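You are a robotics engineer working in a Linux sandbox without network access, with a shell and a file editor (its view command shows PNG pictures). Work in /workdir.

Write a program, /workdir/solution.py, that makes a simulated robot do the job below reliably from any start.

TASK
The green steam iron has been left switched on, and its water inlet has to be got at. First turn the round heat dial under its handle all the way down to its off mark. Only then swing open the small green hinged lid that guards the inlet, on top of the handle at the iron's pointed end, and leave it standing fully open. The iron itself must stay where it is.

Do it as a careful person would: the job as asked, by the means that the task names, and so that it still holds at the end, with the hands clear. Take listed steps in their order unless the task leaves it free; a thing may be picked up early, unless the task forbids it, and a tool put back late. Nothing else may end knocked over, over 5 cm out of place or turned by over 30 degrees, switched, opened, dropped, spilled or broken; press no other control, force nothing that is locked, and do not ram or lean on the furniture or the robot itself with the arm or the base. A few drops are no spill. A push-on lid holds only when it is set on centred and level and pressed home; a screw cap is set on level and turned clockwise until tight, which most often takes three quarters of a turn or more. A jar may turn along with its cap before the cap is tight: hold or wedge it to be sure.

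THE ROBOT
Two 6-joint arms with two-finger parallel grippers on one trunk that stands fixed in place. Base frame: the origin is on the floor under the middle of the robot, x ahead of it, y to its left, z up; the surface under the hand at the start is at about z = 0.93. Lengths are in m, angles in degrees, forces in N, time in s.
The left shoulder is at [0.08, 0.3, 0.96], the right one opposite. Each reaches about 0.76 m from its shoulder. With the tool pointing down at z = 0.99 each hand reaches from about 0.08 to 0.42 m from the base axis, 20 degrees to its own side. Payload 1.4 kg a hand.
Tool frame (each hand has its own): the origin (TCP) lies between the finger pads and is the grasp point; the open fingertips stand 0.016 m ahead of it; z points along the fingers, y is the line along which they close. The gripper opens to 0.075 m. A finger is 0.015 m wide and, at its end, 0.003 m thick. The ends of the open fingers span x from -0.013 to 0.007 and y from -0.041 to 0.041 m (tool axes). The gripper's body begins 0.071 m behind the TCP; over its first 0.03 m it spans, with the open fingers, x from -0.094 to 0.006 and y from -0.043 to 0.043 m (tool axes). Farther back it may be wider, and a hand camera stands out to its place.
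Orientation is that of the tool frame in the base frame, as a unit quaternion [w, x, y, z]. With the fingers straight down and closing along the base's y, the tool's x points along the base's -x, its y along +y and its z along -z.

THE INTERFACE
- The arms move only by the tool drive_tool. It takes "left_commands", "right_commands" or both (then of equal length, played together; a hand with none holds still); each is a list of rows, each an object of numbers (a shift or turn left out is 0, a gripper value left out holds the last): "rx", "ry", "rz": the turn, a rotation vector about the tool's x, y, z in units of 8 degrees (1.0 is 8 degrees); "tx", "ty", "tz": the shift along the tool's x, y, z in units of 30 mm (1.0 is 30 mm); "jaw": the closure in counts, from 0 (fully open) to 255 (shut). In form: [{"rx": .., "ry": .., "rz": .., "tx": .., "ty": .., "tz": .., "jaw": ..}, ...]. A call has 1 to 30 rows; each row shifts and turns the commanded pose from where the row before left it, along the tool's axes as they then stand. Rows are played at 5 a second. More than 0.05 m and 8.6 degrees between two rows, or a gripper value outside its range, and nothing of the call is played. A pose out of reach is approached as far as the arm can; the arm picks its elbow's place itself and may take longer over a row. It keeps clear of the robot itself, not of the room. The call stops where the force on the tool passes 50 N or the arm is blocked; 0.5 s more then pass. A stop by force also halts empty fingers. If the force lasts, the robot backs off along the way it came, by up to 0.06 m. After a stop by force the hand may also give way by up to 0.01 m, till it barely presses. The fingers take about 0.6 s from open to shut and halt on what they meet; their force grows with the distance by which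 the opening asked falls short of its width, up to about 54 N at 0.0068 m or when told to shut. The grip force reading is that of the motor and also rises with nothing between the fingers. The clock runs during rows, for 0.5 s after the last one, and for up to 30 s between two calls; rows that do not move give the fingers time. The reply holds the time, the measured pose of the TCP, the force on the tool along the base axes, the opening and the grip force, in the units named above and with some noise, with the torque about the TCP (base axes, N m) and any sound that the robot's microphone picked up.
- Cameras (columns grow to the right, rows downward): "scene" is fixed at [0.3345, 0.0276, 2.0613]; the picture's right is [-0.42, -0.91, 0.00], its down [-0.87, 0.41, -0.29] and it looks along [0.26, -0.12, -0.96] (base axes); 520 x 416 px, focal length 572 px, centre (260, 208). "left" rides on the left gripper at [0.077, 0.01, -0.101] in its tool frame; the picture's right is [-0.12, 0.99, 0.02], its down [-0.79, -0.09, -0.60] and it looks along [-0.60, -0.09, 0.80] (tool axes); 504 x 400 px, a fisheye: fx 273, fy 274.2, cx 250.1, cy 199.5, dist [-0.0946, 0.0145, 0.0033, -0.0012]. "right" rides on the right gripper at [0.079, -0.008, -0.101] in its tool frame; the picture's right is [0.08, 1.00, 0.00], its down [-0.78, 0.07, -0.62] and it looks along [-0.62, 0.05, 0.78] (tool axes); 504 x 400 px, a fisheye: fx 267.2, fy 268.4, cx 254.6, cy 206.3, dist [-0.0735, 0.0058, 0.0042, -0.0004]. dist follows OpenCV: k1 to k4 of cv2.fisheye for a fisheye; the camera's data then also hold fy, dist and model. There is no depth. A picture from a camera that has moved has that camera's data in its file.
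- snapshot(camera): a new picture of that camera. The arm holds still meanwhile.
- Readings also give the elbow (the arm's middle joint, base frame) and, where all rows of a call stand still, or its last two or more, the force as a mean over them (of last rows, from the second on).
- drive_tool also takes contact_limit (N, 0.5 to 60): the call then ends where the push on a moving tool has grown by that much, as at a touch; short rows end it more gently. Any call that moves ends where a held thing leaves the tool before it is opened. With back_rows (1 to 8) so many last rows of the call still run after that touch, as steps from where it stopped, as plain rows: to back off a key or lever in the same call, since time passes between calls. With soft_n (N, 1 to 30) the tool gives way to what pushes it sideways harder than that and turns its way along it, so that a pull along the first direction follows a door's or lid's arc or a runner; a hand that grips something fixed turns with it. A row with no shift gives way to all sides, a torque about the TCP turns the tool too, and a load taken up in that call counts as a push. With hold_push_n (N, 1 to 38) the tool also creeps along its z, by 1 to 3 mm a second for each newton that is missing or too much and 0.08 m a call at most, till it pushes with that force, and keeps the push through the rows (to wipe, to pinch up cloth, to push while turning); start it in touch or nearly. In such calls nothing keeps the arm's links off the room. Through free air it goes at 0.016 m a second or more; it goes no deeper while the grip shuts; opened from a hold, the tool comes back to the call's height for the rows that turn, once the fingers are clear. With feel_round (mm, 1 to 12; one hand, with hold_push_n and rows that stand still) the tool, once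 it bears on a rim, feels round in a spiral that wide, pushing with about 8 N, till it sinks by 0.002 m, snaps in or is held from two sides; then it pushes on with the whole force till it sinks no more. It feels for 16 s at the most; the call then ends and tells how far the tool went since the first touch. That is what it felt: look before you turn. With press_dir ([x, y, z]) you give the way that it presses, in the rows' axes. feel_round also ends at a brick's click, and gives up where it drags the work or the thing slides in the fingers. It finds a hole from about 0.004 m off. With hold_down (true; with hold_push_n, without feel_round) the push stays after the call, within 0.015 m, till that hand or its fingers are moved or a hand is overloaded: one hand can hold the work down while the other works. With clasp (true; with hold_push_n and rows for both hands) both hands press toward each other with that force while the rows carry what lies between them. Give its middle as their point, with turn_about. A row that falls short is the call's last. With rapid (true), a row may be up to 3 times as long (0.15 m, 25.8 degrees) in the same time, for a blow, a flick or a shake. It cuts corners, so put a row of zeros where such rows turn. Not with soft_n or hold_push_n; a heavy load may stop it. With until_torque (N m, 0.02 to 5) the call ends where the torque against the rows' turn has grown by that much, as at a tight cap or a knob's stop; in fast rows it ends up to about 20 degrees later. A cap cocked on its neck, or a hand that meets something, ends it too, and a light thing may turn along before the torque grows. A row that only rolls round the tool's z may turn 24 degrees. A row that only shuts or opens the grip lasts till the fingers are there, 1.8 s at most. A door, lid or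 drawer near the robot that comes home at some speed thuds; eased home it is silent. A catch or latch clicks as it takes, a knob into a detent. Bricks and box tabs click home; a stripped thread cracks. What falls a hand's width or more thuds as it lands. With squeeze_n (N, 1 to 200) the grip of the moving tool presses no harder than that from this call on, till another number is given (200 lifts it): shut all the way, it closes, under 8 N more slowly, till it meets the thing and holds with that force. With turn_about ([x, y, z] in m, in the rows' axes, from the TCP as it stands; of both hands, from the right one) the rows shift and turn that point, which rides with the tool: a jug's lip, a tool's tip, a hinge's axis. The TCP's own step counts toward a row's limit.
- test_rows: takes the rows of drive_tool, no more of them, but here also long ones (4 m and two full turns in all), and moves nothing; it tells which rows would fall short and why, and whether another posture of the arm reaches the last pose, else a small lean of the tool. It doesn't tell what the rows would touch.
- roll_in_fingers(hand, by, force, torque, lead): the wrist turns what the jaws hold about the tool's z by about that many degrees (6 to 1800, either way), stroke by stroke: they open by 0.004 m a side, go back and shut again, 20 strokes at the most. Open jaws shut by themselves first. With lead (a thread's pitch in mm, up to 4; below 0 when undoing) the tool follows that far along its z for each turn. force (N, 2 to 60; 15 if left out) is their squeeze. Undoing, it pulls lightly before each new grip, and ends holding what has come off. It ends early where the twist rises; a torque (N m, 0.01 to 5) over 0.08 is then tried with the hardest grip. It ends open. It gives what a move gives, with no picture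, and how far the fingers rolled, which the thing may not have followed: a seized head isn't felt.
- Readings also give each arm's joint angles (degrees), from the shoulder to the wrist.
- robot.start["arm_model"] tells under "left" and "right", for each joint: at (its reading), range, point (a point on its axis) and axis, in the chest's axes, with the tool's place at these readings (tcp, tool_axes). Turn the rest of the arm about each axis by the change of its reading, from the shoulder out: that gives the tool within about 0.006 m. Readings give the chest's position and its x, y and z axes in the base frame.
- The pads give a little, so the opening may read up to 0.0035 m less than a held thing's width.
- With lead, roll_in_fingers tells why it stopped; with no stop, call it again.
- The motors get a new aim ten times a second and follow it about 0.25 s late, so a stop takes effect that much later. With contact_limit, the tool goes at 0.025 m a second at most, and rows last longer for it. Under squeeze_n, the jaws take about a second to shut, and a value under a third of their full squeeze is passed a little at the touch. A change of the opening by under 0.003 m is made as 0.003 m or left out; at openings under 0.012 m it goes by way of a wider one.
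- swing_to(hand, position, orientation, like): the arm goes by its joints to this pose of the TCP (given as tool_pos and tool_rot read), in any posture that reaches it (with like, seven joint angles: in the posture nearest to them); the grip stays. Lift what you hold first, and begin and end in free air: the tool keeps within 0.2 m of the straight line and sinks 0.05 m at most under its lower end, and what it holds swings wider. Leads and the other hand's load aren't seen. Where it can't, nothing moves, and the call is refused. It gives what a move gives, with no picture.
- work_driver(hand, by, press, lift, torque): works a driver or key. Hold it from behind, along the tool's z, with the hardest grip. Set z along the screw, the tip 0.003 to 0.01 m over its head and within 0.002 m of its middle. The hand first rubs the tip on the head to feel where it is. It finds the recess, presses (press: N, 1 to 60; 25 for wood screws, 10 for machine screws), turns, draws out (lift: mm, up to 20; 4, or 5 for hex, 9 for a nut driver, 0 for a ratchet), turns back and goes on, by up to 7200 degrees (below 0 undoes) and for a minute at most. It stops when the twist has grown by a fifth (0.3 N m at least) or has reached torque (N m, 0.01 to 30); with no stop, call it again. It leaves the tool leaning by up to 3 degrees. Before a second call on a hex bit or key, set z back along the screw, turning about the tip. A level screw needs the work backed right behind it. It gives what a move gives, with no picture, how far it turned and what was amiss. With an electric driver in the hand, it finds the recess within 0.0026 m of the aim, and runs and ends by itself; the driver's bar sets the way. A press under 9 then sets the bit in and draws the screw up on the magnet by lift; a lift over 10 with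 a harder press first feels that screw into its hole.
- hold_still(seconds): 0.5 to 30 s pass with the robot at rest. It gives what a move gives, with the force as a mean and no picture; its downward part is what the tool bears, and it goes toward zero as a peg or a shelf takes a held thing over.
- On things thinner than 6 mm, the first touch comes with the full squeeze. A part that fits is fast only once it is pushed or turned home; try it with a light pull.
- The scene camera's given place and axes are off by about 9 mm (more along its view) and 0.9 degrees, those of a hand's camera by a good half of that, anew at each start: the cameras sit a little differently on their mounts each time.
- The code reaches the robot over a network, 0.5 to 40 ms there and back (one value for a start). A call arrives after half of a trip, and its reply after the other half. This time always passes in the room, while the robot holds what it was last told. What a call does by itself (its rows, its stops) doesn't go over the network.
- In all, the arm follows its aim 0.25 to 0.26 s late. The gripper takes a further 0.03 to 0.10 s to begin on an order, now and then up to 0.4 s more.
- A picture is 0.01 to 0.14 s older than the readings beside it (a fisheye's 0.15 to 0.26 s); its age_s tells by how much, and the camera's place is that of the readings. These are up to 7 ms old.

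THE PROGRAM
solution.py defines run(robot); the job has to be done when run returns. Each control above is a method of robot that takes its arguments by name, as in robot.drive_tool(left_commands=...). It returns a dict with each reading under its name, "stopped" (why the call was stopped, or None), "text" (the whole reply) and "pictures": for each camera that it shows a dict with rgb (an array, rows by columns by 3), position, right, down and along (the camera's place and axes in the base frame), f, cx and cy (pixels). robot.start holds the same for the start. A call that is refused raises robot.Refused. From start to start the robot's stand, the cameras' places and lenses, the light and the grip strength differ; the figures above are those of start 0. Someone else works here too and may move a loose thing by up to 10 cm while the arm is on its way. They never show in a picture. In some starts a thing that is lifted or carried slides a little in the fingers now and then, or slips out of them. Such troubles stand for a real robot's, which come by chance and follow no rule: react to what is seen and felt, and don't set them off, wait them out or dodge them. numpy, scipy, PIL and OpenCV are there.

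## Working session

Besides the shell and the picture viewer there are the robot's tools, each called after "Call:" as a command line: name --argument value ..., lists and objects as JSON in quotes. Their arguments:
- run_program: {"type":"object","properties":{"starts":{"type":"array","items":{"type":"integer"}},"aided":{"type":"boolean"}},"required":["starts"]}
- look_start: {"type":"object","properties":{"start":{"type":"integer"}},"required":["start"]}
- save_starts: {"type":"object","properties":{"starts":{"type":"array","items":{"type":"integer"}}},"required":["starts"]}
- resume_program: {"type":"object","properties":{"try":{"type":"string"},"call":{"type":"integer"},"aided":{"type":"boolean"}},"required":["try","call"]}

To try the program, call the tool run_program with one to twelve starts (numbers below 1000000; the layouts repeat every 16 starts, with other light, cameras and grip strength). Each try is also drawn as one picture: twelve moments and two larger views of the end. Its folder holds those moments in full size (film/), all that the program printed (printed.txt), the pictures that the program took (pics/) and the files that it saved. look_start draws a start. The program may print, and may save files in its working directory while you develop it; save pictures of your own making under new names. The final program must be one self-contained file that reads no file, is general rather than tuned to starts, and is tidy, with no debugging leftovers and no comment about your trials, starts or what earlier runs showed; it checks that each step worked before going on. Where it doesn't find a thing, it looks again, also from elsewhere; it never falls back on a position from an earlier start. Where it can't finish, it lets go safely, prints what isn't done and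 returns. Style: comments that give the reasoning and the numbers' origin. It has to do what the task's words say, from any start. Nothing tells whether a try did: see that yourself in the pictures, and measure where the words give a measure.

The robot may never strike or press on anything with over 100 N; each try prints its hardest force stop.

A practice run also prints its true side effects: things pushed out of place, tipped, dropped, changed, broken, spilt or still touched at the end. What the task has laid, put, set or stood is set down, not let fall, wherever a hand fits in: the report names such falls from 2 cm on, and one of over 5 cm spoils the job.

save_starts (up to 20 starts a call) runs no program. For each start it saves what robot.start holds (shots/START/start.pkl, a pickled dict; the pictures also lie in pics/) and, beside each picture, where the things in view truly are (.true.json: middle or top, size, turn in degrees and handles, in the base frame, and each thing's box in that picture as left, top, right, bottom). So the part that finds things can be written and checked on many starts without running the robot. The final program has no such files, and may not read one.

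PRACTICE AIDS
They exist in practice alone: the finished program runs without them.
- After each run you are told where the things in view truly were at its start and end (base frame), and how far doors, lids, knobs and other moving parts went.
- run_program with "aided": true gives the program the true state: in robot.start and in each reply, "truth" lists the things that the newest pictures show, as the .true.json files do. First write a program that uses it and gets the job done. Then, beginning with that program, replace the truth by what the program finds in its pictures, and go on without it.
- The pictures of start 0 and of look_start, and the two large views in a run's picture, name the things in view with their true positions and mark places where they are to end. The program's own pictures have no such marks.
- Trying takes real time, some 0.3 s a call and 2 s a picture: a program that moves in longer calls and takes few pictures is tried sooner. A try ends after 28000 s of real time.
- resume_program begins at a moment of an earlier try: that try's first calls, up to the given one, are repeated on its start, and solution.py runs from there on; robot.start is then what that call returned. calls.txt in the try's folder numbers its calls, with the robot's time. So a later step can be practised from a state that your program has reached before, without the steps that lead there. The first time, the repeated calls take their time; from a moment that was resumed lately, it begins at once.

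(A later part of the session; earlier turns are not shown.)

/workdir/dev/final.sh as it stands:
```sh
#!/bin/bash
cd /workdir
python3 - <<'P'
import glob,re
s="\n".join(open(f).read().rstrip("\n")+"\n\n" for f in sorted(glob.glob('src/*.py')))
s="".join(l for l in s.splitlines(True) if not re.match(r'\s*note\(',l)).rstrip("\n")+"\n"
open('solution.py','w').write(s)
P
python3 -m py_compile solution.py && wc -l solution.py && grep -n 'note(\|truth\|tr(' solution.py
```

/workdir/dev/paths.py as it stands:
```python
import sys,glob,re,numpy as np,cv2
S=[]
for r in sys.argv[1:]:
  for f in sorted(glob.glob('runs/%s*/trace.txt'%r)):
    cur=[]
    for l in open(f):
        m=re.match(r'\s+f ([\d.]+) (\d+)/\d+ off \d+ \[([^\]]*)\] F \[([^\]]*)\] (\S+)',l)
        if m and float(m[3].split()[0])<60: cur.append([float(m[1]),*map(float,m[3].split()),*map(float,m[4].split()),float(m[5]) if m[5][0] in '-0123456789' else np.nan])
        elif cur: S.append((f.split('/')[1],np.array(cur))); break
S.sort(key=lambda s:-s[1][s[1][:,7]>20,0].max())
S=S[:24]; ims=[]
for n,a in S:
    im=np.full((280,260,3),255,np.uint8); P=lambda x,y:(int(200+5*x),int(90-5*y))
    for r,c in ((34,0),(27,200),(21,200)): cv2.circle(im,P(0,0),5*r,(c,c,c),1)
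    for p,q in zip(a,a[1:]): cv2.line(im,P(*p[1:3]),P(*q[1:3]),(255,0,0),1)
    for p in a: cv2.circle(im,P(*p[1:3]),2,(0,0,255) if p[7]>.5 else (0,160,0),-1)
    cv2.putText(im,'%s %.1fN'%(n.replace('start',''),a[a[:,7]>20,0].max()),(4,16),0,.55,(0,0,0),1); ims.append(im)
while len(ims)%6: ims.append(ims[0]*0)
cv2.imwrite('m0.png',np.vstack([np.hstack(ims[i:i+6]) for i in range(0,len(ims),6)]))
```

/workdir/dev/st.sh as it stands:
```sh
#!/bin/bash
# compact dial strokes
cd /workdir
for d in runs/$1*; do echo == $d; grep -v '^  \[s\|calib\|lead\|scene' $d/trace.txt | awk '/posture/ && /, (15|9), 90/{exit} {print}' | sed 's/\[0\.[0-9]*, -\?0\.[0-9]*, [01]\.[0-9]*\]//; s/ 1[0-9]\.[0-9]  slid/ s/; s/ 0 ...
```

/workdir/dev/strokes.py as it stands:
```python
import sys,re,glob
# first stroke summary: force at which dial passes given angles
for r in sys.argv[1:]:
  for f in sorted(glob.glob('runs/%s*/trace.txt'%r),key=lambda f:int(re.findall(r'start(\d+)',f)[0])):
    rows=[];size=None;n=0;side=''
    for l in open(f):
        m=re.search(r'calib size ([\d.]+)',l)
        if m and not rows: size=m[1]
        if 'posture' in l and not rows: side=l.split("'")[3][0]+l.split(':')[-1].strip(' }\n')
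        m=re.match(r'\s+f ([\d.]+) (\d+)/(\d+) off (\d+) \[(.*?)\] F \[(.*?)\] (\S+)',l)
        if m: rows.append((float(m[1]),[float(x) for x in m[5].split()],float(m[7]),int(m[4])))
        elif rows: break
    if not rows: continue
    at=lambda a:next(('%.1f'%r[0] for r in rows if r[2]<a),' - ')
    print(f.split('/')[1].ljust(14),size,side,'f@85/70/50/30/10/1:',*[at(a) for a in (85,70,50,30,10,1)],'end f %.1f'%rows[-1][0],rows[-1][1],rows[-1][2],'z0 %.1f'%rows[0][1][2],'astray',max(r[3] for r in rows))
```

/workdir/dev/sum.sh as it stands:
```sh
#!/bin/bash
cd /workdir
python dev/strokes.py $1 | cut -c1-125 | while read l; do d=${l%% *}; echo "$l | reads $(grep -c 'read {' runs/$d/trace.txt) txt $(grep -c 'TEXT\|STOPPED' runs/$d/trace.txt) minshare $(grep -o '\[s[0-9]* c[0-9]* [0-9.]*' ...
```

Call:
run_program --starts '[2100,2101,2102,2103,2104,2105,2106,2107,2108,2109,2110,2111]' --aided true

```text
start 2100: the program ran to its end; ended at 115 s after 103 calls; force stops 0; side effects: none; picture: runs/050_start2100/film.png
truly, at the start (base frame, m): iron heat dial middle [0.652, 0.044, 0.879], turned to 90.0 degrees (shut 0.0, open 270.0); iron filler lid middle [0.656, -0.053, 0.92], turned to 15.0 degrees (shut 0.0, open 85.0); measuring jug middle [0.497, -0.381, 0.89], turned 75.0 degrees; mobile phone middle [0.418, 0.604, 0.825], turned -59.0 degrees; steam iron middle [0.653, 0.028, 0.88], turned -88.0 degrees; iron cord middle [0.778, 0.29, 0.856]; iron steam button middle [0.653, 0.009, 0.936], slid to -0.0 (shut 0.0, open 0.004); iron spray button middle [0.654, -0.017, 0.931], slid to -0.0 (shut 0.0, open 0.004); lining piece middle [0.797, 0.43, 0.822], its own corners [[0.645, 0.53, 0.822], [0.672, 0.308, 0.822], [0.94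, 0.339, 0.824], [0.915, 0.555, 0.822]], 96% lying open
truly, at the end (base frame, m): iron heat dial middle [0.653, 0.044, 0.879], turned to 0.0 degrees (shut 0.0, open 270.0); iron filler lid middle [0.656, -0.046, 0.94], turned to 85.0 degrees (shut 0.0, open 85.0); measuring jug middle [0.497, -0.381, 0.89], turned 75.0 degrees; mobile phone middle [0.418, 0.604, 0.825], turned -59.0 degrees; steam iron middle [0.653, 0.028, 0.88], turned -88.0 degrees; iron cord middle [0.78, 0.29, 0.856]; iron steam button middle [0.654, 0.009, 0.936], slid to -0.0 (shut 0.0, open 0.004); iron spray button middle [0.655, -0.017, 0.931], slid to -0.0 (shut 0.0, open 0.004); lining piece middle [0.797, 0.43, 0.822], its own corners [[0.645, 0.53, 0.822], [0.672, 0.308, 0.822], [0.94, 0.339, 0.824], [0.915, 0.555, 0.822]], 96% lying open
truly, parts that move: iron heat dial turns from 0 (shut) to 270 (open) degrees: 90 at the start, -0 to 90.1 on the way, 0 at the end; iron filler lid turns from 0 (shut) to 85 (open) degrees: 15 at the start, 14.8 to 85 on the way, 85 at the end; iron steam button slides from 0 (shut) to 4 (open) mm: -0 at the start, -0 to -0 on the way, -0 at the end; iron spray button slides from 0 (shut) to 4 (open) mm: -0 at the start, -0 to -0 on the way, -0 at the end
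The dial is off and the lid stands fully open.

start 2101: the program ran to its end; ended at 140 s after 121 calls; force stops 0; side effects: none; picture: runs/050_start2101/film.png
truly, at the start (base frame, m): iron heat dial middle [0.7, 0.062, 0.893], turned to 90.0 degrees (shut 0.0, open 270.0); iron filler lid middle [0.707, -0.036, 0.934], turned to 15.0 degrees (shut 0.0, open 85.0); measuring jug middle [0.53, -0.356, 0.903], turned 21.0 degrees; steam iron middle [0.701, 0.046, 0.893], turned -86.0 degrees; mobile phone middle [0.46, 0.695, 0.838], turned -82.0 degrees; iron steam button middle [0.703, 0.027, 0.95], slid to -0.0 (shut 0.0, open 0.004); iron cord middle [0.821, 0.306, 0.868]; iron spray button middle [0.705, 0.0, 0.945], slid to -0.0 (shut 0.0, open 0.004)
truly, at the end (base frame, m): iron heat dial middle [0.701, 0.062, 0.893], turned to 0.1 degrees (shut 0.0, open 270.0); iron filler lid middle [0.707, -0.029, 0.954], turned to 85.0 degrees (shut 0.0, open 85.0); measuring jug middle [0.53, -0.356, 0.903], turned 21.0 degrees; steam iron middle [0.701, 0.046, 0.893], turned -86.0 degrees; mobile phone middle [0.46, 0.695, 0.838], turned -82.0 degrees; iron steam button middle [0.703, 0.027, 0.95], slid to -0.0 (shut 0.0, open 0.004); iron cord middle [0.819, 0.306, 0.87]; iron spray button middle [0.705, 0.0, 0.945], slid to -0.0 (shut 0.0, open 0.004)
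truly, parts that move: iron heat dial turns from 0 (shut) to 270 (open) degrees: 90 at the start, -0 to 90 on the way, 0.1 at the end; iron filler lid turns from 0 (shut) to 85 (open) degrees: 15 at the start, 13.4 to 85 on the way, 85 at the end; iron steam button slides from 0 (shut) to 4 (open) mm: -0 at the start, -0 to -0 on the way, -0 at the end; iron spray button slides from 0 (shut) to 4 (open) mm: -0 at the start, -0 to -0 on the way, -0 at the end
The dial is off and the lid stands fully open.

start 2102: the program ran to its end; ended at 111 s after 89 calls; force stops 0; side effects: none; picture: runs/050_start2102/film.png
truly, at the start (base frame, m): iron heat dial middle [0.677, -0.048, 0.987], turned to 90.0 degrees (shut 0.0, open 270.0); iron filler lid middle [0.673, -0.156, 1.031], turned to 15.0 degrees (shut 0.0, open 85.0); measuring jug middle [0.457, -0.495, 0.998], turned 163.0 degrees; mobile phone middle [0.495, 0.59, 0.927], turned -132.0 degrees
truly, at the end (base frame, m): iron heat dial middle [0.677, -0.049, 0.987], turned to 0.0 degrees (shut 0.0, open 270.0); iron filler lid middle [0.673, -0.148, 1.054], turned to 85.0 degrees (shut 0.0, open 85.0); mobile phone middle [0.495, 0.59, 0.927], turned -132.0 degrees; measuring jug middle [0.457, -0.495, 0.998], turned 163.0 degrees
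truly, parts that move: iron heat dial turns from 0 (shut) to 270 (open) degrees: 90 at the start, -0 to 90.4 on the way, 0 at the end; iron filler lid turns from 0 (shut) to 85 (open) degrees: 15 at the start, 14.8 to 85 on the way, 85 at the end; iron steam button slides from 0 (shut) to 5 (open) mm: -0 at the start, -0 to -0 on the way, -0 at the end; iron spray button slides from 0 (shut) to 5 (open) mm: -0 at the start, -0 to -0 on the way, -0 at the end
The dial is off and the lid stands fully open.

start 2103: the program ran to its end; ended at 118 s after 99 calls; force stops 0; side effects: none; picture: runs/050_start2103/film.png
truly, at the start (base frame, m): iron heat dial middle [0.202, -0.835, 1.012], turned to 90.0 degrees (shut 0.0, open 270.0); iron filler lid middle [0.092, -0.841, 1.058], turned to 15.0 degrees (shut 0.0, open 85.0)
truly, at the end (base frame, m): iron heat dial middle [0.201, -0.835, 1.012], turned to 0.0 degrees (shut 0.0, open 270.0); iron filler lid middle [0.1, -0.841, 1.08], turned to 85.0 degrees (shut 0.0, open 85.0)
truly, parts that move: iron heat dial turns from 0 (shut) to 270 (open) degrees: 90 at the start, -0 to 90 on the way, 0 at the end; iron filler lid turns from 0 (shut) to 85 (open) degrees: 15 at the start, 14.8 to 85 on the way, 85 at the end; iron steam button slides from 0 (shut) to 5 (open) mm: -0 at the start, -0 to -0 on the way, -0 at the end; iron spray button slides from 0 (shut) to 5 (open) mm: -0 at the start, -0 to -0 on the way, -0 at the end
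The dial is off and the lid stands fully open.

start 2104: the program ran to its end; ended at 116 s after 94 calls; force stops 0; side effects: none; picture: runs/050_start2104/film.png
truly, at the start (base frame, m): iron heat dial middle [0.697, -0.048, 0.966], turned to 90.0 degrees (shut 0.0, open 270.0); iron filler lid middle [0.685, -0.154, 1.01], turned to 15.0 degrees (shut 0.0, open 85.0)
truly, at the end (base frame, m): iron heat dial middle [0.697, -0.048, 0.966], turned to 0.0 degrees (shut 0.0, open 270.0); iron filler lid middle [0.686, -0.146, 1.032], turned to 85.0 degrees (shut 0.0, open 85.0)
truly, parts that move: iron heat dial turns from 0 (shut) to 270 (open) degrees: 90 at the start, -0 to 90.5 on the way, 0 at the end; iron filler lid turns from 0 (shut) to 85 (open) degrees: 15 at the start, 14.8 to 85 on the way, 85 at the end; iron steam button slides from 0 (shut) to 5 (open) mm: -0 at the start, -0 to -0 on the way, -0 at the end; iron spray button slides from 0 (shut) to 5 (open) mm: -0 at the start, -0 to -0 on the way, -0 at the end
The dial is off and the lid stands fully open.

start 2105: the program ran to its end; ended at 149 s after 118 calls; force stops 0; side effects: none; picture: runs/050_start2105/film.png
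truly, at the start (base frame, m): iron heat dial middle [0.722, 0.036, 0.886], turned to 90.0 degrees (shut 0.0, open 270.0); iron filler lid middle [0.719, -0.062, 0.926], turned to 15.0 degrees (shut 0.0, open 85.0); measuring jug middle [0.548, -0.244, 0.896], turned 61.0 degrees; mobile phone middle [0.548, 0.602, 0.832], turned -125.0 degrees; steam iron middle [0.722, 0.02, 0.886], turned -92.0 degrees; iron cord middle [0.838, 0.286, 0.865]; iron steam button middle [0.721, 0.001, 0.943], slid to -0.0 (shut 0.0, open 0.004)
truly, at the end (base frame, m): iron heat dial middle [0.723, 0.035, 0.886], turned to 0.0 degrees (shut 0.0, open 270.0); iron filler lid middle [0.719, -0.055, 0.946], turned to 85.0 degrees (shut 0.0, open 85.0); measuring jug middle [0.548, -0.244, 0.896], turned 61.0 degrees; mobile phone middle [0.548, 0.602, 0.832], turned -125.0 degrees
truly, parts that move: iron heat dial turns from 0 (shut) to 270 (open) degrees: 90 at the start, -0 to 90 on the way, 0 at the end; iron filler lid turns from 0 (shut) to 85 (open) degrees: 15 at the start, 14.8 to 85 on the way, 85 at the end; iron steam button slides from 0 (shut) to 4 (open) mm: -0 at the start, -0 to -0 on the way, -0 at the end; iron spray button slides from 0 (shut) to 4 (open) mm: -0 at the start, -0 to -0 on the way, -0 at the end
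The dial is off and the lid stands fully open.

start 2106: the program ran to its end; ended at 106 s after 89 calls; force stops 0; side effects: none; picture: runs/050_start2106/film.png
truly, at the start (base frame, m): iron heat dial middle [0.718, -0.054, 0.912], turned to 90.0 degrees (shut 0.0, open 270.0); iron filler lid middle [0.708, -0.153, 0.953], turned to 15.0 degrees (shut 0.0, open 85.0); measuring jug middle [0.521, -0.308, 0.922], turned 132.0 degrees; mobile phone middle [0.61, 0.605, 0.856], turned -104.0 degrees
truly, at the end (base frame, m): iron heat dial middle [0.718, -0.054, 0.912], turned to 0.0 degrees (shut 0.0, open 270.0); iron filler lid middle [0.709, -0.146, 0.973], turned to 85.0 degrees (shut 0.0, open 85.0); measuring jug middle [0.521, -0.308, 0.922], turned 132.0 degrees; mobile phone middle [0.61, 0.605, 0.856], turned -104.0 degrees
truly, parts that move: iron heat dial turns from 0 (shut) to 270 (open) degrees: 90 at the start, -0 to 90 on the way, 0 at the end; iron filler lid turns from 0 (shut) to 85 (open) degrees: 15 at the start, 14.8 to 85 on the way, 85 at the end; iron steam button slides from 0 (shut) to 4 (open) mm: -0 at the start, -0 to -0 on the way, -0 at the end; iron spray button slides from 0 (shut) to 4 (open) mm: -0 at the start, -0 to -0 on the way, -0 at the end
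The dial is off and the lid stands fully open.

start 2107: the program ran to its end; ended at 119 s after 92 calls; force stops 0; side effects: none; picture: runs/050_start2107/film.png
truly, at the start (base frame, m): iron heat dial middle [0.7, 0.047, 0.996], turned to 90.0 degrees (shut 0.0, open 270.0); iron filler lid middle [0.703, -0.062, 1.041], turned to 15.0 degrees (shut 0.0, open 85.0); measuring jug middle [0.521, -0.344, 1.008], turned 60.0 degrees
truly, at the end (base frame, m): iron heat dial middle [0.701, 0.047, 0.996], turned to 0.0 degrees (shut 0.0, open 270.0); iron filler lid middle [0.703, -0.054, 1.064], turned to 85.0 degrees (shut 0.0, open 85.0); measuring jug middle [0.521, -0.344, 1.008], turned 60.0 degrees
truly, parts that move: iron heat dial turns from 0 (shut) to 270 (open) degrees: 90 at the start, 0 to 90 on the way, 0 at the end; iron filler lid turns from 0 (shut) to 85 (open) degrees: 15 at the start, 14.8 to 85 on the way, 85 at the end; iron steam button slides from 0 (shut) to 5 (open) mm: -0 at the start, -0 to -0 on the way, -0 at the end; iron spray button slides from 0 (shut) to 5 (open) mm: -0 at the start, -0 to -0 on the way, -0 at the end
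The dial is off and the lid stands fully open.

start 2108: the program ran to its end; ended at 106 s after 89 calls; force stops 0; side effects: none; picture: runs/050_start2108/film.png
truly, at the start (base frame, m): iron heat dial middle [0.66, 0.024, 0.904], turned to 90.0 degrees (shut 0.0, open 270.0); iron filler lid middle [0.661, -0.076, 0.946], turned to 15.0 degrees (shut 0.0, open 85.0); mobile phone middle [0.452, 0.593, 0.849], turned -31.0 degrees; iron spray button middle [0.661, -0.039, 0.957], slid to -0.0 (shut 0.0, open 0.004); steam iron middle [0.66, 0.007, 0.905], turned -90.0 degrees; iron steam button middle [0.661, -0.012, 0.962], slid to -0.0 (shut 0.0, open 0.004); flap pocket middle [0.812, -0.327, 0.849], its own corners [[0.712, -0.164, 0.846], [0.622, -0.304, 0.846], [0.874, -0.481, 0.848], [0.978, -0.319, 0.849]], 100% lying open; iron cord middle [0.828, 0.341, 0.858]; lining piece middle [0.821, 0.415, 0.846], its own corners [[0.667, 0.522, 0.846], [0.688, 0.294, 0.845], [0.964, 0.317, 0.848], [0.945, 0.54, 0.845]], 96% lying open
truly, at the end (base frame, m): iron heat dial middle [0.661, 0.023, 0.904], turned to 0.0 degrees (shut 0.0, open 270.0); iron filler lid middle [0.662, -0.069, 0.966], turned to 85.0 degrees (shut 0.0, open 85.0); mobile phone middle [0.452, 0.593, 0.849], turned -31.0 degrees; steam iron middle [0.661, 0.007, 0.905], turned -89.0 degrees; iron spray button middle [0.661, -0.039, 0.957], slid to -0.0 (shut 0.0, open 0.004); iron steam button middle [0.661, -0.012, 0.962], slid to -0.0 (shut 0.0, open 0.004); iron cord middle [0.828, 0.341, 0.858]; lining piece middle [0.821, 0.415, 0.846], its own corners [[0.667, 0.522, 0.846], [0.688, 0.294, 0.845], [0.964, 0.317, 0.848], [0.945, 0.54, 0.845]],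 96% lying open
truly, parts that move: iron heat dial turns from 0 (shut) to 270 (open) degrees: 90 at the start, -0 to 90 on the way, 0 at the end; iron filler lid turns from 0 (shut) to 85 (open) degrees: 15 at the start, 14.8 to 85 on the way, 85 at the end; iron spray button slides from 0 (shut) to 4 (open) mm: -0 at the start, -0 to -0 on the way, -0 at the end; iron steam button slides from 0 (shut) to 4 (open) mm: -0 at the start, -0 to -0 on the way, -0 at the end
The dial is off and the lid stands fully open.

start 2109: the program ran to its end; ended at 116 s after 95 calls; force stops 0; side effects: none; picture: runs/050_start2109/film.png
truly, at the start (base frame, m): iron heat dial middle [0.701, 0.035, 0.989], turned to 90.0 degrees (shut 0.0, open 270.0); iron filler lid middle [0.71, -0.073, 1.033], turned to 15.0 degrees (shut 0.0, open 85.0); measuring jug middle [0.545, -0.277, 1.0], turned -88.0 degrees; mobile phone middle [0.456, 0.711, 0.928], turned -88.0 degrees; wallet middle [0.388, 0.838, 0.934], turned -92.0 degrees
truly, at the end (base frame, m): iron heat dial middle [0.702, 0.034, 0.989], turned to 0.0 degrees (shut 0.0, open 270.0); iron filler lid middle [0.709, -0.065, 1.055], turned to 85.0 degrees (shut 0.0, open 85.0); mobile phone middle [0.456, 0.711, 0.928], turned -88.0 degrees; measuring jug middle [0.545, -0.277, 1.0], turned -88.0 degrees; wallet middle [0.388, 0.838, 0.934], turned -92.0 degrees
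truly, parts that move: iron heat dial turns from 0 (shut) to 270 (open) degrees: 90 at the start, -0 to 90 on the way, 0 at the end; iron filler lid turns from 0 (shut) to 85 (open) degrees: 15 at the start, 14.8 to 85 on the way, 85 at the end; iron steam button slides from 0 (shut) to 5 (open) mm: -0 at the start, -0 to -0 on the way, -0 at the end; iron spray button slides from 0 (shut) to 5 (open) mm: -0 at the start, -0 to -0 on the way, -0 at the end
The dial is off and the lid stands fully open.

start 2110: the program ran to its end; ended at 128 s after 104 calls; force stops 0; side effects: none; picture: runs/050_start2110/film.png
truly, at the start (base frame, m): iron heat dial middle [0.675, 0.034, 0.976], turned to 90.0 degrees (shut 0.0, open 270.0); iron filler lid middle [0.676, -0.074, 1.02], turned to 15.0 degrees (shut 0.0, open 85.0); measuring jug middle [0.498, -0.396, 0.987], turned -176.0 degrees; mobile phone middle [0.454, 0.699, 0.916], turned -91.0 degrees
truly, at the end (base frame, m): iron heat dial middle [0.675, 0.033, 0.976], turned to 0.0 degrees (shut 0.0, open 270.0); iron filler lid middle [0.676, -0.066, 1.042], turned to 85.0 degrees (shut 0.0, open 85.0); measuring jug middle [0.498, -0.396, 0.987], turned -176.0 degrees; mobile phone middle [0.454, 0.699, 0.916], turned -91.0 degrees
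truly, parts that move: iron heat dial turns from 0 (shut) to 270 (open) degrees: 90 at the start, -0 to 90 on the way, 0 at the end; iron filler lid turns from 0 (shut) to 85 (open) degrees: 15 at the start, 14.8 to 85 on the way, 85 at the end; iron steam button slides from 0 (shut) to 5 (open) mm: -0 at the start, -0 to -0 on the way, -0 at the end; iron spray button slides from 0 (shut) to 5 (open) mm: -0 at the start, -0 to -0 on the way, -0 at the end
The dial is off and the lid stands fully open.

start 2111: the program ran to its end; ended at 119 s after 93 calls; force stops 0; side effects: none; picture: runs/050_start2111/film.png
truly, at the start (base frame, m): iron heat dial middle [0.689, 0.023, 1.007], turned to 90.0 degrees (shut 0.0, open 270.0); iron filler lid middle [0.695, -0.086, 1.052], turned to 15.0 degrees (shut 0.0, open 85.0); measuring jug middle [0.515, -0.351, 1.019], turned 2.0 degrees; mobile phone middle [0.425, 0.687, 0.946], turned -75.0 degrees
truly, at the end (base frame, m): iron heat dial middle [0.689, 0.023, 1.007], turned to 0.0 degrees (shut 0.0, open 270.0); iron filler lid middle [0.695, -0.078, 1.075], turned to 85.0 degrees (shut 0.0, open 85.0); mobile phone middle [0.425, 0.687, 0.946], turned -75.0 degrees; measuring jug middle [0.515, -0.351, 1.019], turned 2.0 degrees
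truly, parts that move: iron heat dial turns from 0 (shut) to 270 (open) degrees: 90 at the start, -0 to 90.7 on the way, 0 at the end; iron filler lid turns from 0 (shut) to 85 (open) degrees: 15 at the start, 14.8 to 85 on the way, 85 at the end; iron steam button slides from 0 (shut) to 5 (open) mm: -0 at the start, -0 to -0 on the way, -0 at the end; iron spray button slides from 0 (shut) to 5 (open) mm: -0 at the start, -0 to -0 on the way, -0 at the end
The dial is off and the lid stands fully open.
```

```bash
cd /workdir && dev/sum.sh 050; python3 dev/paths.py 050
```

```text
050_start2100  0.874 r(95, 22, 87.5) f 0.8 1.0 1.0 1.0 1.8 2.5 end f 3.8 [-21.4, 6.0, 7.8] -0.0 z0 7.6 astr | reads 8 txt 0 minshare 0.70
050_start2101  0.886 r(95, 22, 87.5) f 4.2 4.5 4.0 3.0 3.0 3.0 end f 4.0 [-20.2, 5.6, 8.0] -0.0 z0 7.9 astr | reads 7 txt 0 minshare 0.64
050_start2102  0.967 r(95, 22, 87.5) f 0.0 0.0 0.0 0.0 0.0 0.0 end f 1.0 [-22.1, 5.8, 7.9] -0.0 z0 7.9 astr | reads 4 txt 0 minshare 0.70
050_start2103  0.980 r(95, 22, 87.5) f 6.2 5.5 4.8 4.8 4.2 4.0 end f 5.2 [-19.9, 6.3, 7.3] -0.0 z0 7.1 astr | reads 4 txt 0 minshare 0.64
050_start2104  0.952 r(95, 22, 87.5) f 0.0 0.2 0.5 0.8 1.5 1.5 end f 2.8 [-21.5, 6.0, 7.6] -0.0 z0 7.5 astr | reads 4 txt 0 minshare 0.72
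050_start2105  0.883 l(86, 22, 87.5) f 5.5 5.5 2.8 2.5 3.5 3.5 end f 4.5 [-21.3, 4.5, 8.1] -0.0 z0 8.4 astr | reads 6 txt 0 minshare 0.59
050_start2106  0.888 r(95, 22, 87.5) f 0.0 0.2 0.2 0.2 0.2 0.2 end f 1.8 [-21.8, 5.7, 7.8] -0.0 z0 7.6 astr | reads 4 txt 0 minshare 0.63
050_start2107  0.977 r(95, 22, 87.5) f 2.0 2.2 2.2 2.2 2.5  -  end f 3.8 [-23.4, 3.7, 7.3] 5.4 z0 6.9 astra | reads 5 txt 0 minshare 0.59
050_start2108  0.899 r(95, 22, 87.5) f 0.0 0.0 0.0 0.0 0.0 0.0 end f 1.2 [-21.2, 5.0, 8.0] -0.0 z0 7.9 astr | reads 4 txt 0 minshare 0.66
050_start2109  0.965 r(95, 22, 87.5) f 2.0 2.0 1.8 2.0 3.2 3.2 end f 5.0 [-23.2, 6.3, 7.3] -0.0 z0 7.6 astr | reads 4 txt 0 minshare 0.69
050_start2110  0.962 r(95, 22, 87.5) f 6.2 6.5 6.0 5.8 6.8 6.8 end f 7.8 [-20.9, 5.7, 7.4] -0.0 z0 7.3 astr | reads 4 txt 0 minshare 0.65
050_start2111  0.986 r(95, 22, 87.5) f 0.0 1.0 1.2 1.5 1.5 1.5 end f 3.0 [-21.3, 5.5, 7.7] -0.0 z0 7.8 astr | reads 4 txt 0 minshare 0.65
```

View /workdir/m0.png

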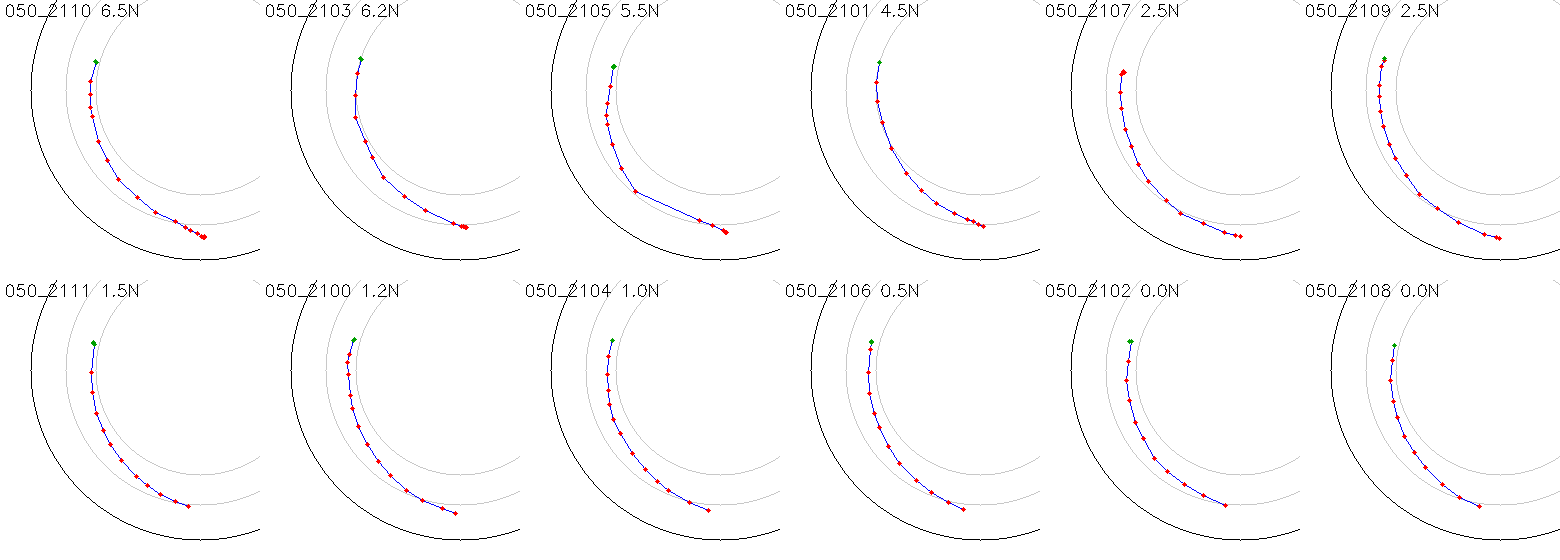

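```bash
cd /workdir && dev/st.sh 050_start2107 | tail -22; dev/final.sh; sed -n 1,300p solution.py
```

```text
== runs/050_start2107
 posture {'side': 'right', 'posture': (95, 22, 87.5)}
 read {'angle': np.int64(90), 'score': 0.257, 'truth': [90.0, 15.0]}
 f 0.0 1/56 [ -0. -29.3 6.9] F [ 5.4 -7.2 6.8] 88.7 s [-2.5 -0. 0.7]
 f 1.2 2/56 [ -0.9 -29.1 6.9] F [ 3. -3.7 10.7] 87.0 s [-3. -0. 1.]
 f 2.0 4/56 [ -3.1 -28.5 6.9] F [ 4.2 -4.7 8.5] 82.7 s [-3.1 -0.2 0.5]
 f 2.5 9/56 [ -7.4 -26.6 7. ] F [ 4.1 -2.7 9.6] 74.0 s [-3. -0.6 0.1]
 f 2.2 13/56 [-12. -24.6 7.1] F [ 4.2 -5.7 8.4] 65.9 s [-1.9 -0.1 -0.4]
 f 2.2 17/56 [-14.8 -22.1 7.2] F [ 3. -4.2 9.5] 59.1 s [-1.7 0. -0.5]
 f 2.2 22/56 [-18.3 -18.2 7.2] F [ 3.7 -5.8 8.8] 49.4 s [-1.4 -0.2 -0.5]
 f 2.0 26/56 [-20.3 -14.8 7.3] F [ 4.1 -6.8 7.7] 41.5 s [-0.8 0.5 -0.6]
 f 2.0 29/56 [-21.8 -11.3 7.3] F [ 3.2 -7. 8.3] 34.3 s [-0.5 0.8 -0.6]
 f 2.2 33/56 [-23. -7.8 7.3] F [ 1.8 -6.4 8.2] 27.3 s [-0.5 1.1 -0.3]
 f 2.2 37/56 [-23.7 -3.7 7.3] F [ 2.7 -7.3 8.3] 19.4 s [-0.7 1.2 -0.4]
 f 2.2 40/56 [-23.9 -0.4 7.3] F [ 2.1 -6.3 8. ] 13.2 s [-0.8 1.4 -0.6]
 f 2.5 43/56 [-23.7 3.1 7.3] F [ 1.9 -6.5 9.1] 6.5 s [-1.1 1.5 -0.2]
 f 2.8 43/56 [-23.2 3.5 7.3] F [ 1.5 -7.5 9.9] 6.0 s [-0.6 3. -0.1]
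 f 3.8 43/56 [-23.4 3.7 7.3] F [ 1.5 -9.2 11.6] 5.4 s [-0.3 3.7 0.1]
 read {'angle': np.int64(0), 'score': 0.273, 'truth': [0.0, 14.8]}
1156 solution.py
"""Turn a steam iron's heat dial down to off, then swing its filler lid fully open.

The scene camera finds the iron roughly. The arms' readings are off by more than the dial's ribs
are high, so from there on a hand goes by its own camera: it matches the outline of a model of the
iron to each picture, and so learns the iron's place and size and the errors of its own joints.
The shut fingers then push the dial round by one of its ribs, and lift the lid by its lip. Each
part is pushed until its stop is felt, and is checked in a picture before the job goes on.
"""

import cv2
import numpy as np
from scipy.interpolate import PchipInterpolator, interp1d
from scipy.optimize import least_squares
from scipy.spatial.transform import Rotation

MM = 0.001
DEG = np.pi / 180


class Unfinished(Exception):
    """A step cannot be completed; the message says why."""


class Hopeless(Unfinished):
    """Trying the step again would only do harm."""


# ---------------------------------------------------------------------------
# Poses are 4 x 4 matrices.
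# ---------------------------------------------------------------------------

def pose(shift=(0, 0, 0), turn=(0, 0, 0)):
    out = np.eye(4)
    out[:3, :3] = cv2.Rodrigues(np.array(turn, float))[0]
    out[:3, 3] = shift
    return out


def pose_from_axes(origin, axes):
    out = pose(origin)
    u, _, vt = np.linalg.svd(np.array(axes, float).T)   # the given axes are rounded
    out[:3, :3] = u @ vt
    return out


def inverse(frame):
    return np.linalg.inv(frame)


def apply(frame, points):
    return np.asarray(points, float) @ frame[:3, :3].T + frame[:3, 3]


def difference(a, b):
    """The shift and the turn, in a's axes, that take pose a to pose b."""
    step = inverse(a) @ b
    return np.r_[step[:3, 3], Rotation.from_matrix(step[:3, :3]).as_rotvec()]


def steps_between(a, b, stride, turn):
    """Poses on the straight way from a to b, no more than a stride and a turn apart."""
    way = difference(a, b)
    count = int(max(np.linalg.norm(way[:3]) / stride, np.linalg.norm(way[3:]) / turn)) + 1
    return [a @ pose(share * way[:3], share * way[3:]) for share in np.arange(1, count + 1) / count]


def unit(vectors):
    return vectors / (np.linalg.norm(vectors, axis=-1, keepdims=True) + 1e-15)


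def pointing(place, heading, pitch, roll):
    """A tool pose from its compass heading, its dip below level and its roll (degrees).
    At no roll the fingers close sideways and the camera hangs below them."""
    return (pose(place, (0, 0, heading * DEG)) @ pose(turn=(0, (90 + pitch) * DEG, 0))
            @ pose(turn=(0, 0, roll * DEG)))


# ---------------------------------------------------------------------------
# Pictures
# ---------------------------------------------------------------------------

class View:
    """A picture with its lens, and the means to find edges in it."""

    def __init__(self, picture):
        self.frame = pose_from_axes(picture["position"],
                                    [picture[k] for k in ("right", "down", "along")])
        self.focal = np.array([picture["f"], picture.get("fy", picture["f"])])
        self.centre = np.array([picture["cx"], picture["cy"]])
        fisheye = picture.get("model") == "fisheye"
        self.bend = np.r_[picture["dist"][::-1], 1] if fisheye else None
        self.lab = cv2.cvtColor(np.float32(picture["rgb"]) / 255, cv2.COLOR_RGB2Lab)
        # Green against red counts double: it parts the iron from wood and from beige.
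        self.colour = cv2.GaussianBlur(self.lab * np.float32([1, 2, 1]), (0, 0), 0.7)
        self.usable = np.zeros(self.lab.shape[:2], np.uint8)
        self.usable[4:-4, 4:-4] = 1
        if fisheye:     # its corners are black from about one focal length outwards
            rows, columns = np.indices(self.usable.shape)
            self.usable[np.hypot(columns - self.centre[0], rows - self.centre[1])
                        > 0.95 * self.focal[0]] = 0
        self._edge_maps = None

    def pixels(self, points):
        """Where points given in the camera's frame appear."""
        if self.bend is None:
            return points[..., :2] / points[..., 2:] * self.focal + self.centre
        radius = np.hypot(points[..., 0], points[..., 1]) + 1e-12
        angle = np.arctan2(radius, points[..., 2])
        stretch = angle * np.polyval(self.bend, np.minimum(angle, 1.3) ** 2) / radius
        return points[..., :2] * stretch[..., None] * self.focal + self.centre

    def ray(self, pixel):
        """The direction, in the camera's frame, that a pixel looks in."""
        flat = (np.asarray(pixel, float) - self.centre) / self.focal
        if self.bend is None:
            return unit(np.r_[flat, 1])
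        angle = radius = np.linalg.norm(flat)
        for _ in range(10):
            angle = radius / np.polyval(self.bend, min(angle, 1.3) ** 2)
        return np.r_[unit(flat) * np.sin(angle), np.cos(angle)]

    def sample(self, image, pixels):
        pixels = np.float32(pixels)
        grid = pixels if pixels.ndim == 3 else pixels[None]
        values = cv2.remap(image, grid[..., 0], grid[..., 1], cv2.INTER_LINEAR,
                           borderMode=cv2.BORDER_REPLICATE)
        return values if pixels.ndim == 3 else values[0]

    def edge_maps(self):
        """For eight directions: how much more edge runs that way than across it (half size)."""
        if self._edge_maps is None:
            dx, dy = (cv2.Sobel(self.colour, -1, *order, scale=0.25) for order in ((1, 0), (0, 1)))
            maps = []
            for angle in np.arange(8) * np.pi / 8:
                step = np.linalg.norm(dx * np.cos(angle) + dy * np.sin(angle), axis=2)
                across = np.linalg.norm(dy * np.cos(angle) - dx * np.sin(angle), axis=2)
                edge = np.float32(np.maximum(step - 1.5 * across, 0) / (step + 8))
                maps.append(cv2.GaussianBlur(cv2.dilate(edge, np.ones((3, 3))), (0, 0), 1)[::2, ::2])
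            self._edge_maps = np.array(maps)
        return self._edge_maps

    def nearest_edges(self, outline, reach):
        """For each outline point: how far out along its normal an edge lies, and its weight."""
        steps = np.arange(-reach - 1, reach + 1.01, 0.5)
        line = outline.pixel[:, None] + steps[None, :, None] * outline.normal[:, None]
        along = outline.normal[:, None, ::-1] * [1.2, -1.2]
        colour = sum(self.sample(self.colour, line + k * along) for k in (-1, 0, 1)) / 3
        change, steps = colour[:, 4:] - colour[:, :-4], steps[2:-2]
        size = np.linalg.norm(change, axis=2)
        # Leaving a dark part, the picture should get lighter or redder.
        trust = np.where(outline.sense[:, None] * (change[..., 0] + change[..., 1]) < 0, 0.35, 1)
        peak = np.zeros(size.shape, bool)
        peak[:, 1:-1] = (size[:, 1:-1] >= size[:, :-2]) & (size[:, 1:-1] > size[:, 2:])
        merit = peak * trust * size / (size + 8) * np.exp(-(steps / reach) ** 2)
        i, k = np.arange(len(size)), merit.argmax(1).clip(1, len(steps) - 2)
        before, top, after = size[i, k - 1], size[i, k], size[i, k + 1]
        offset = steps[k] + 0.25 * np.clip((before - after) / (before - 2 * top + after - 1e-9), -1, 1)
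        # Grain makes steps of about 2 Lab units; from 10 on an edge is certain.
        return offset, peak[i, k] * trust[i, k] * np.clip((top - 2) / 8, 0, 1)


def take_view(robot, camera):
    return View(robot.snapshot(camera=camera)["pictures"][camera])


# ---------------------------------------------------------------------------
# Shapes, and matching their outlines to pictures
# ---------------------------------------------------------------------------

DARK, BEIGE, AMBER = range(3)


class Outline:
    """Visible outline points: on the shape, in the picture, their outward normals there,
    the part they belong to and whether it gets lighter (1) or darker (-1) outwards."""

    def __init__(self, *columns):
        self.columns = columns
        self.point, self.pixel, self.normal, self.part, self.sense = columns

    def __getitem__(self, chosen):
        return Outline(*(column[chosen] for column in self.columns))

    def __len__(self):
        return len(self.point)


class Shape:
    """A solid made of parts, each a tone and a stack of rings of points (mm)."""

    def __init__(self, parts):
        corners, faces, edges, part = [], [], [], []
        for number, (_, rings) in enumerate(parts):
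            caps = np.repeat(rings[[0, -1]].mean(1, keepdims=True), rings.shape[1], 1)
            grid = np.concatenate([caps[:1], rings, caps[1:]]) * MM
            here = np.arange(grid[..., 0].size).reshape(grid.shape[:2]) + len(corners)
            beside = np.roll(here, -1, 1)
            face = here[:-1] - len(corners) + len(faces)
            corners.extend(grid.reshape(-1, 3))
            faces.extend(np.stack([here[:-1], beside[:-1], beside[1:], here[1:]], -1).reshape(-1, 4))
            # An edge is its two corners and the two faces that meet in it.
            edges.extend(np.stack([beside[:-1], beside[1:], face, np.roll(face, -1, 1)], -1).reshape(-1, 4))
            edges.extend(np.stack([here[1:-1], beside[1:-1], face[:-1], face[1:]], -1).reshape(-1, 4))
            part.extend([number] * face.size)
        self.corners, self.faces, self.edges, self.part = map(np.array, (corners, faces, edges, part))
        self.tone = np.array([tone for tone, _ in parts])[self.part]
        quad = self.corners[self.faces]
        self.middle = quad.mean(1)
        area = np.cross(quad[:, 2] - quad[:, 0], quad[:, 3] - quad[:, 1])
        outwards = np.sign(np.bincount(self.part, (area * self.middle).sum(1)))
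        self.normal = unit(area) * outwards[self.part, None]

    def outline(self, view, placed):
        """The outline that view would show, with the shape at `placed` in the camera's frame."""
        eye = inverse(placed)[:3, 3]
        depth = np.linalg.norm(self.middle - eye, axis=1)
        away = ((self.middle - eye) * self.normal).sum(1) / depth
        # Paint the face numbers far to near, at double size, to learn what hides what.
        height, width = view.usable.shape
        painted = np.full((2 * height, 2 * width), -1, np.int32)
        quads = np.int32(np.round(view.pixels(apply(placed, self.corners)) * 16))[self.faces]
        front = np.flatnonzero(away < 0)
        for face in front[np.argsort(-depth[front])]:
            cv2.fillConvexPoly(painted, quads[face], int(face), shift=3)

        a, b, left, right = self.edges[(away[self.edges[:, 2]] < 0) != (away[self.edges[:, 3]] < 0)].T
        point = (self.corners[a] + self.corners[b]) / 2
        out = unit(self.normal[left] * abs(away[right, None]) + self.normal[right] * abs(away[left, None]))
        pixel = view.pixels(apply(placed, point))
        normal = unit(view.pixels(apply(placed, point + 1e-4 * out)) - pixel)

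        def face_at(distance):
            column, row = np.int32(np.round(2 * (pixel + distance * normal))).T
            return painted[row.clip(0, 2 * height - 1), column.clip(0, 2 * width - 1)]

        inner, outer = face_at(-0.8), face_at(1.2)
        stands_out = ((depth[outer] > np.linalg.norm(point - eye, axis=1) - 2 * MM)
                      & (self.tone[outer] != self.tone[left]))
        column, row = np.int32(pixel).T
        seen = ((inner >= 0) & (self.part[inner] == self.part[left]) & ((outer < 0) | stands_out)
                & (view.usable[row.clip(0, height - 1), column.clip(0, width - 1)] > 0)
                & (abs(normal).sum(1) > 0.5))
        sense = np.where(outer < 0, self.tone[left] == DARK, np.sign(self.tone[outer] - self.tone[left]))
        found = Outline(point, pixel, normal, self.part[left], sense)[seen]
        cells = np.c_[found.pixel // 3, np.round(found.normal)]     # one point in 3 px is enough
        return found[np.unique(cells, axis=0, return_index=True)[1]]


def search(view, shape, guesses, reach):
    """Slide each guess's outline up to `reach` px about the picture.
    Returns (score, pose) of each guess's best place, the best first."""
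    half = int(reach) // 2
    maps = np.pad(view.edge_maps(), ((0, 0), (half, half + 1), (half, half + 1)))
    results = []
    for placed in guesses:
        outline = shape.outline(view, placed)
        if len(outline) < 30:
            continue
        ways = np.int32(np.round(np.arctan2(outline.normal[:, 1], outline.normal[:, 0]) * 8 / np.pi)) % 8
        score = sum(maps[way, row:row + 2 * half + 1, column:column + 2 * half + 1]
                    for way, (column, row) in zip(ways, np.int32(np.round(outline.pixel / 2))))
        row, column = np.unravel_index(score.argmax(), score.shape)
        middle = outline.pixel.mean(0)
        swing = np.cross(view.ray(middle), view.ray(middle + 2 * np.array([column - half, row - half])))
        results.append((score.max() / (len(outline) + 20), pose(turn=swing) @ placed))
    return sorted(results, key=lambda result: -result[0])


def pixel_rates(view, outline, placed, motions):
    """How fast the outline points move along their normals for each given motion of them."""
    return np.stack([((view.pixels(apply(placed, outline.point + 1e-6 * motion)) - outline.pixel)
                      * outline.normal).sum(1) / 1e-6 for motion in motions], 1)


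def fit(sightings, placed, doubt, reaches=(8, 6, 4, 3, 3, 2.5, 2.5)):
    """Pull a pose onto the edges of (view, shape) pairs that share it.
    `doubt` (m, rad) is how far off the pose may be, `reaches` the px searched in each round.
    Returns the share of the outline that lies on edges, the pose and its covariance."""
    first, stiffness = placed, np.diag(np.repeat(doubt, 3) ** -2.0)
    for reach in reaches:
        firmness, pull, hits = stiffness.copy(), stiffness @ difference(placed, first), []
        for view, shape in sightings:
            outline = shape.outline(view, placed)
            if len(outline) < 30:
                return 0.0, first, inverse(stiffness)
            offset, weight = view.nearest_edges(outline, reach)
            rates = pixel_rates(view, outline, placed,
                                [*np.eye(3), *(np.cross(axis, outline.point) for axis in np.eye(3))])
            hits.extend(weight * (abs(offset) < 1.2))
            weight = weight / (1 + (3 * offset / reach) ** 2) ** 2
            firmness += rates.T @ (rates * weight[:, None])
            pull += rates.T @ (weight * offset)
        step = np.linalg.solve(firmness, pull)
        placed = placed @ pose(step[:3], step[3:])
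    return float(np.mean(hits)), placed, inverse(firmness)


# ---------------------------------------------------------------------------
# The iron and the fingers, as measured in close pictures from many sides
# ---------------------------------------------------------------------------
```

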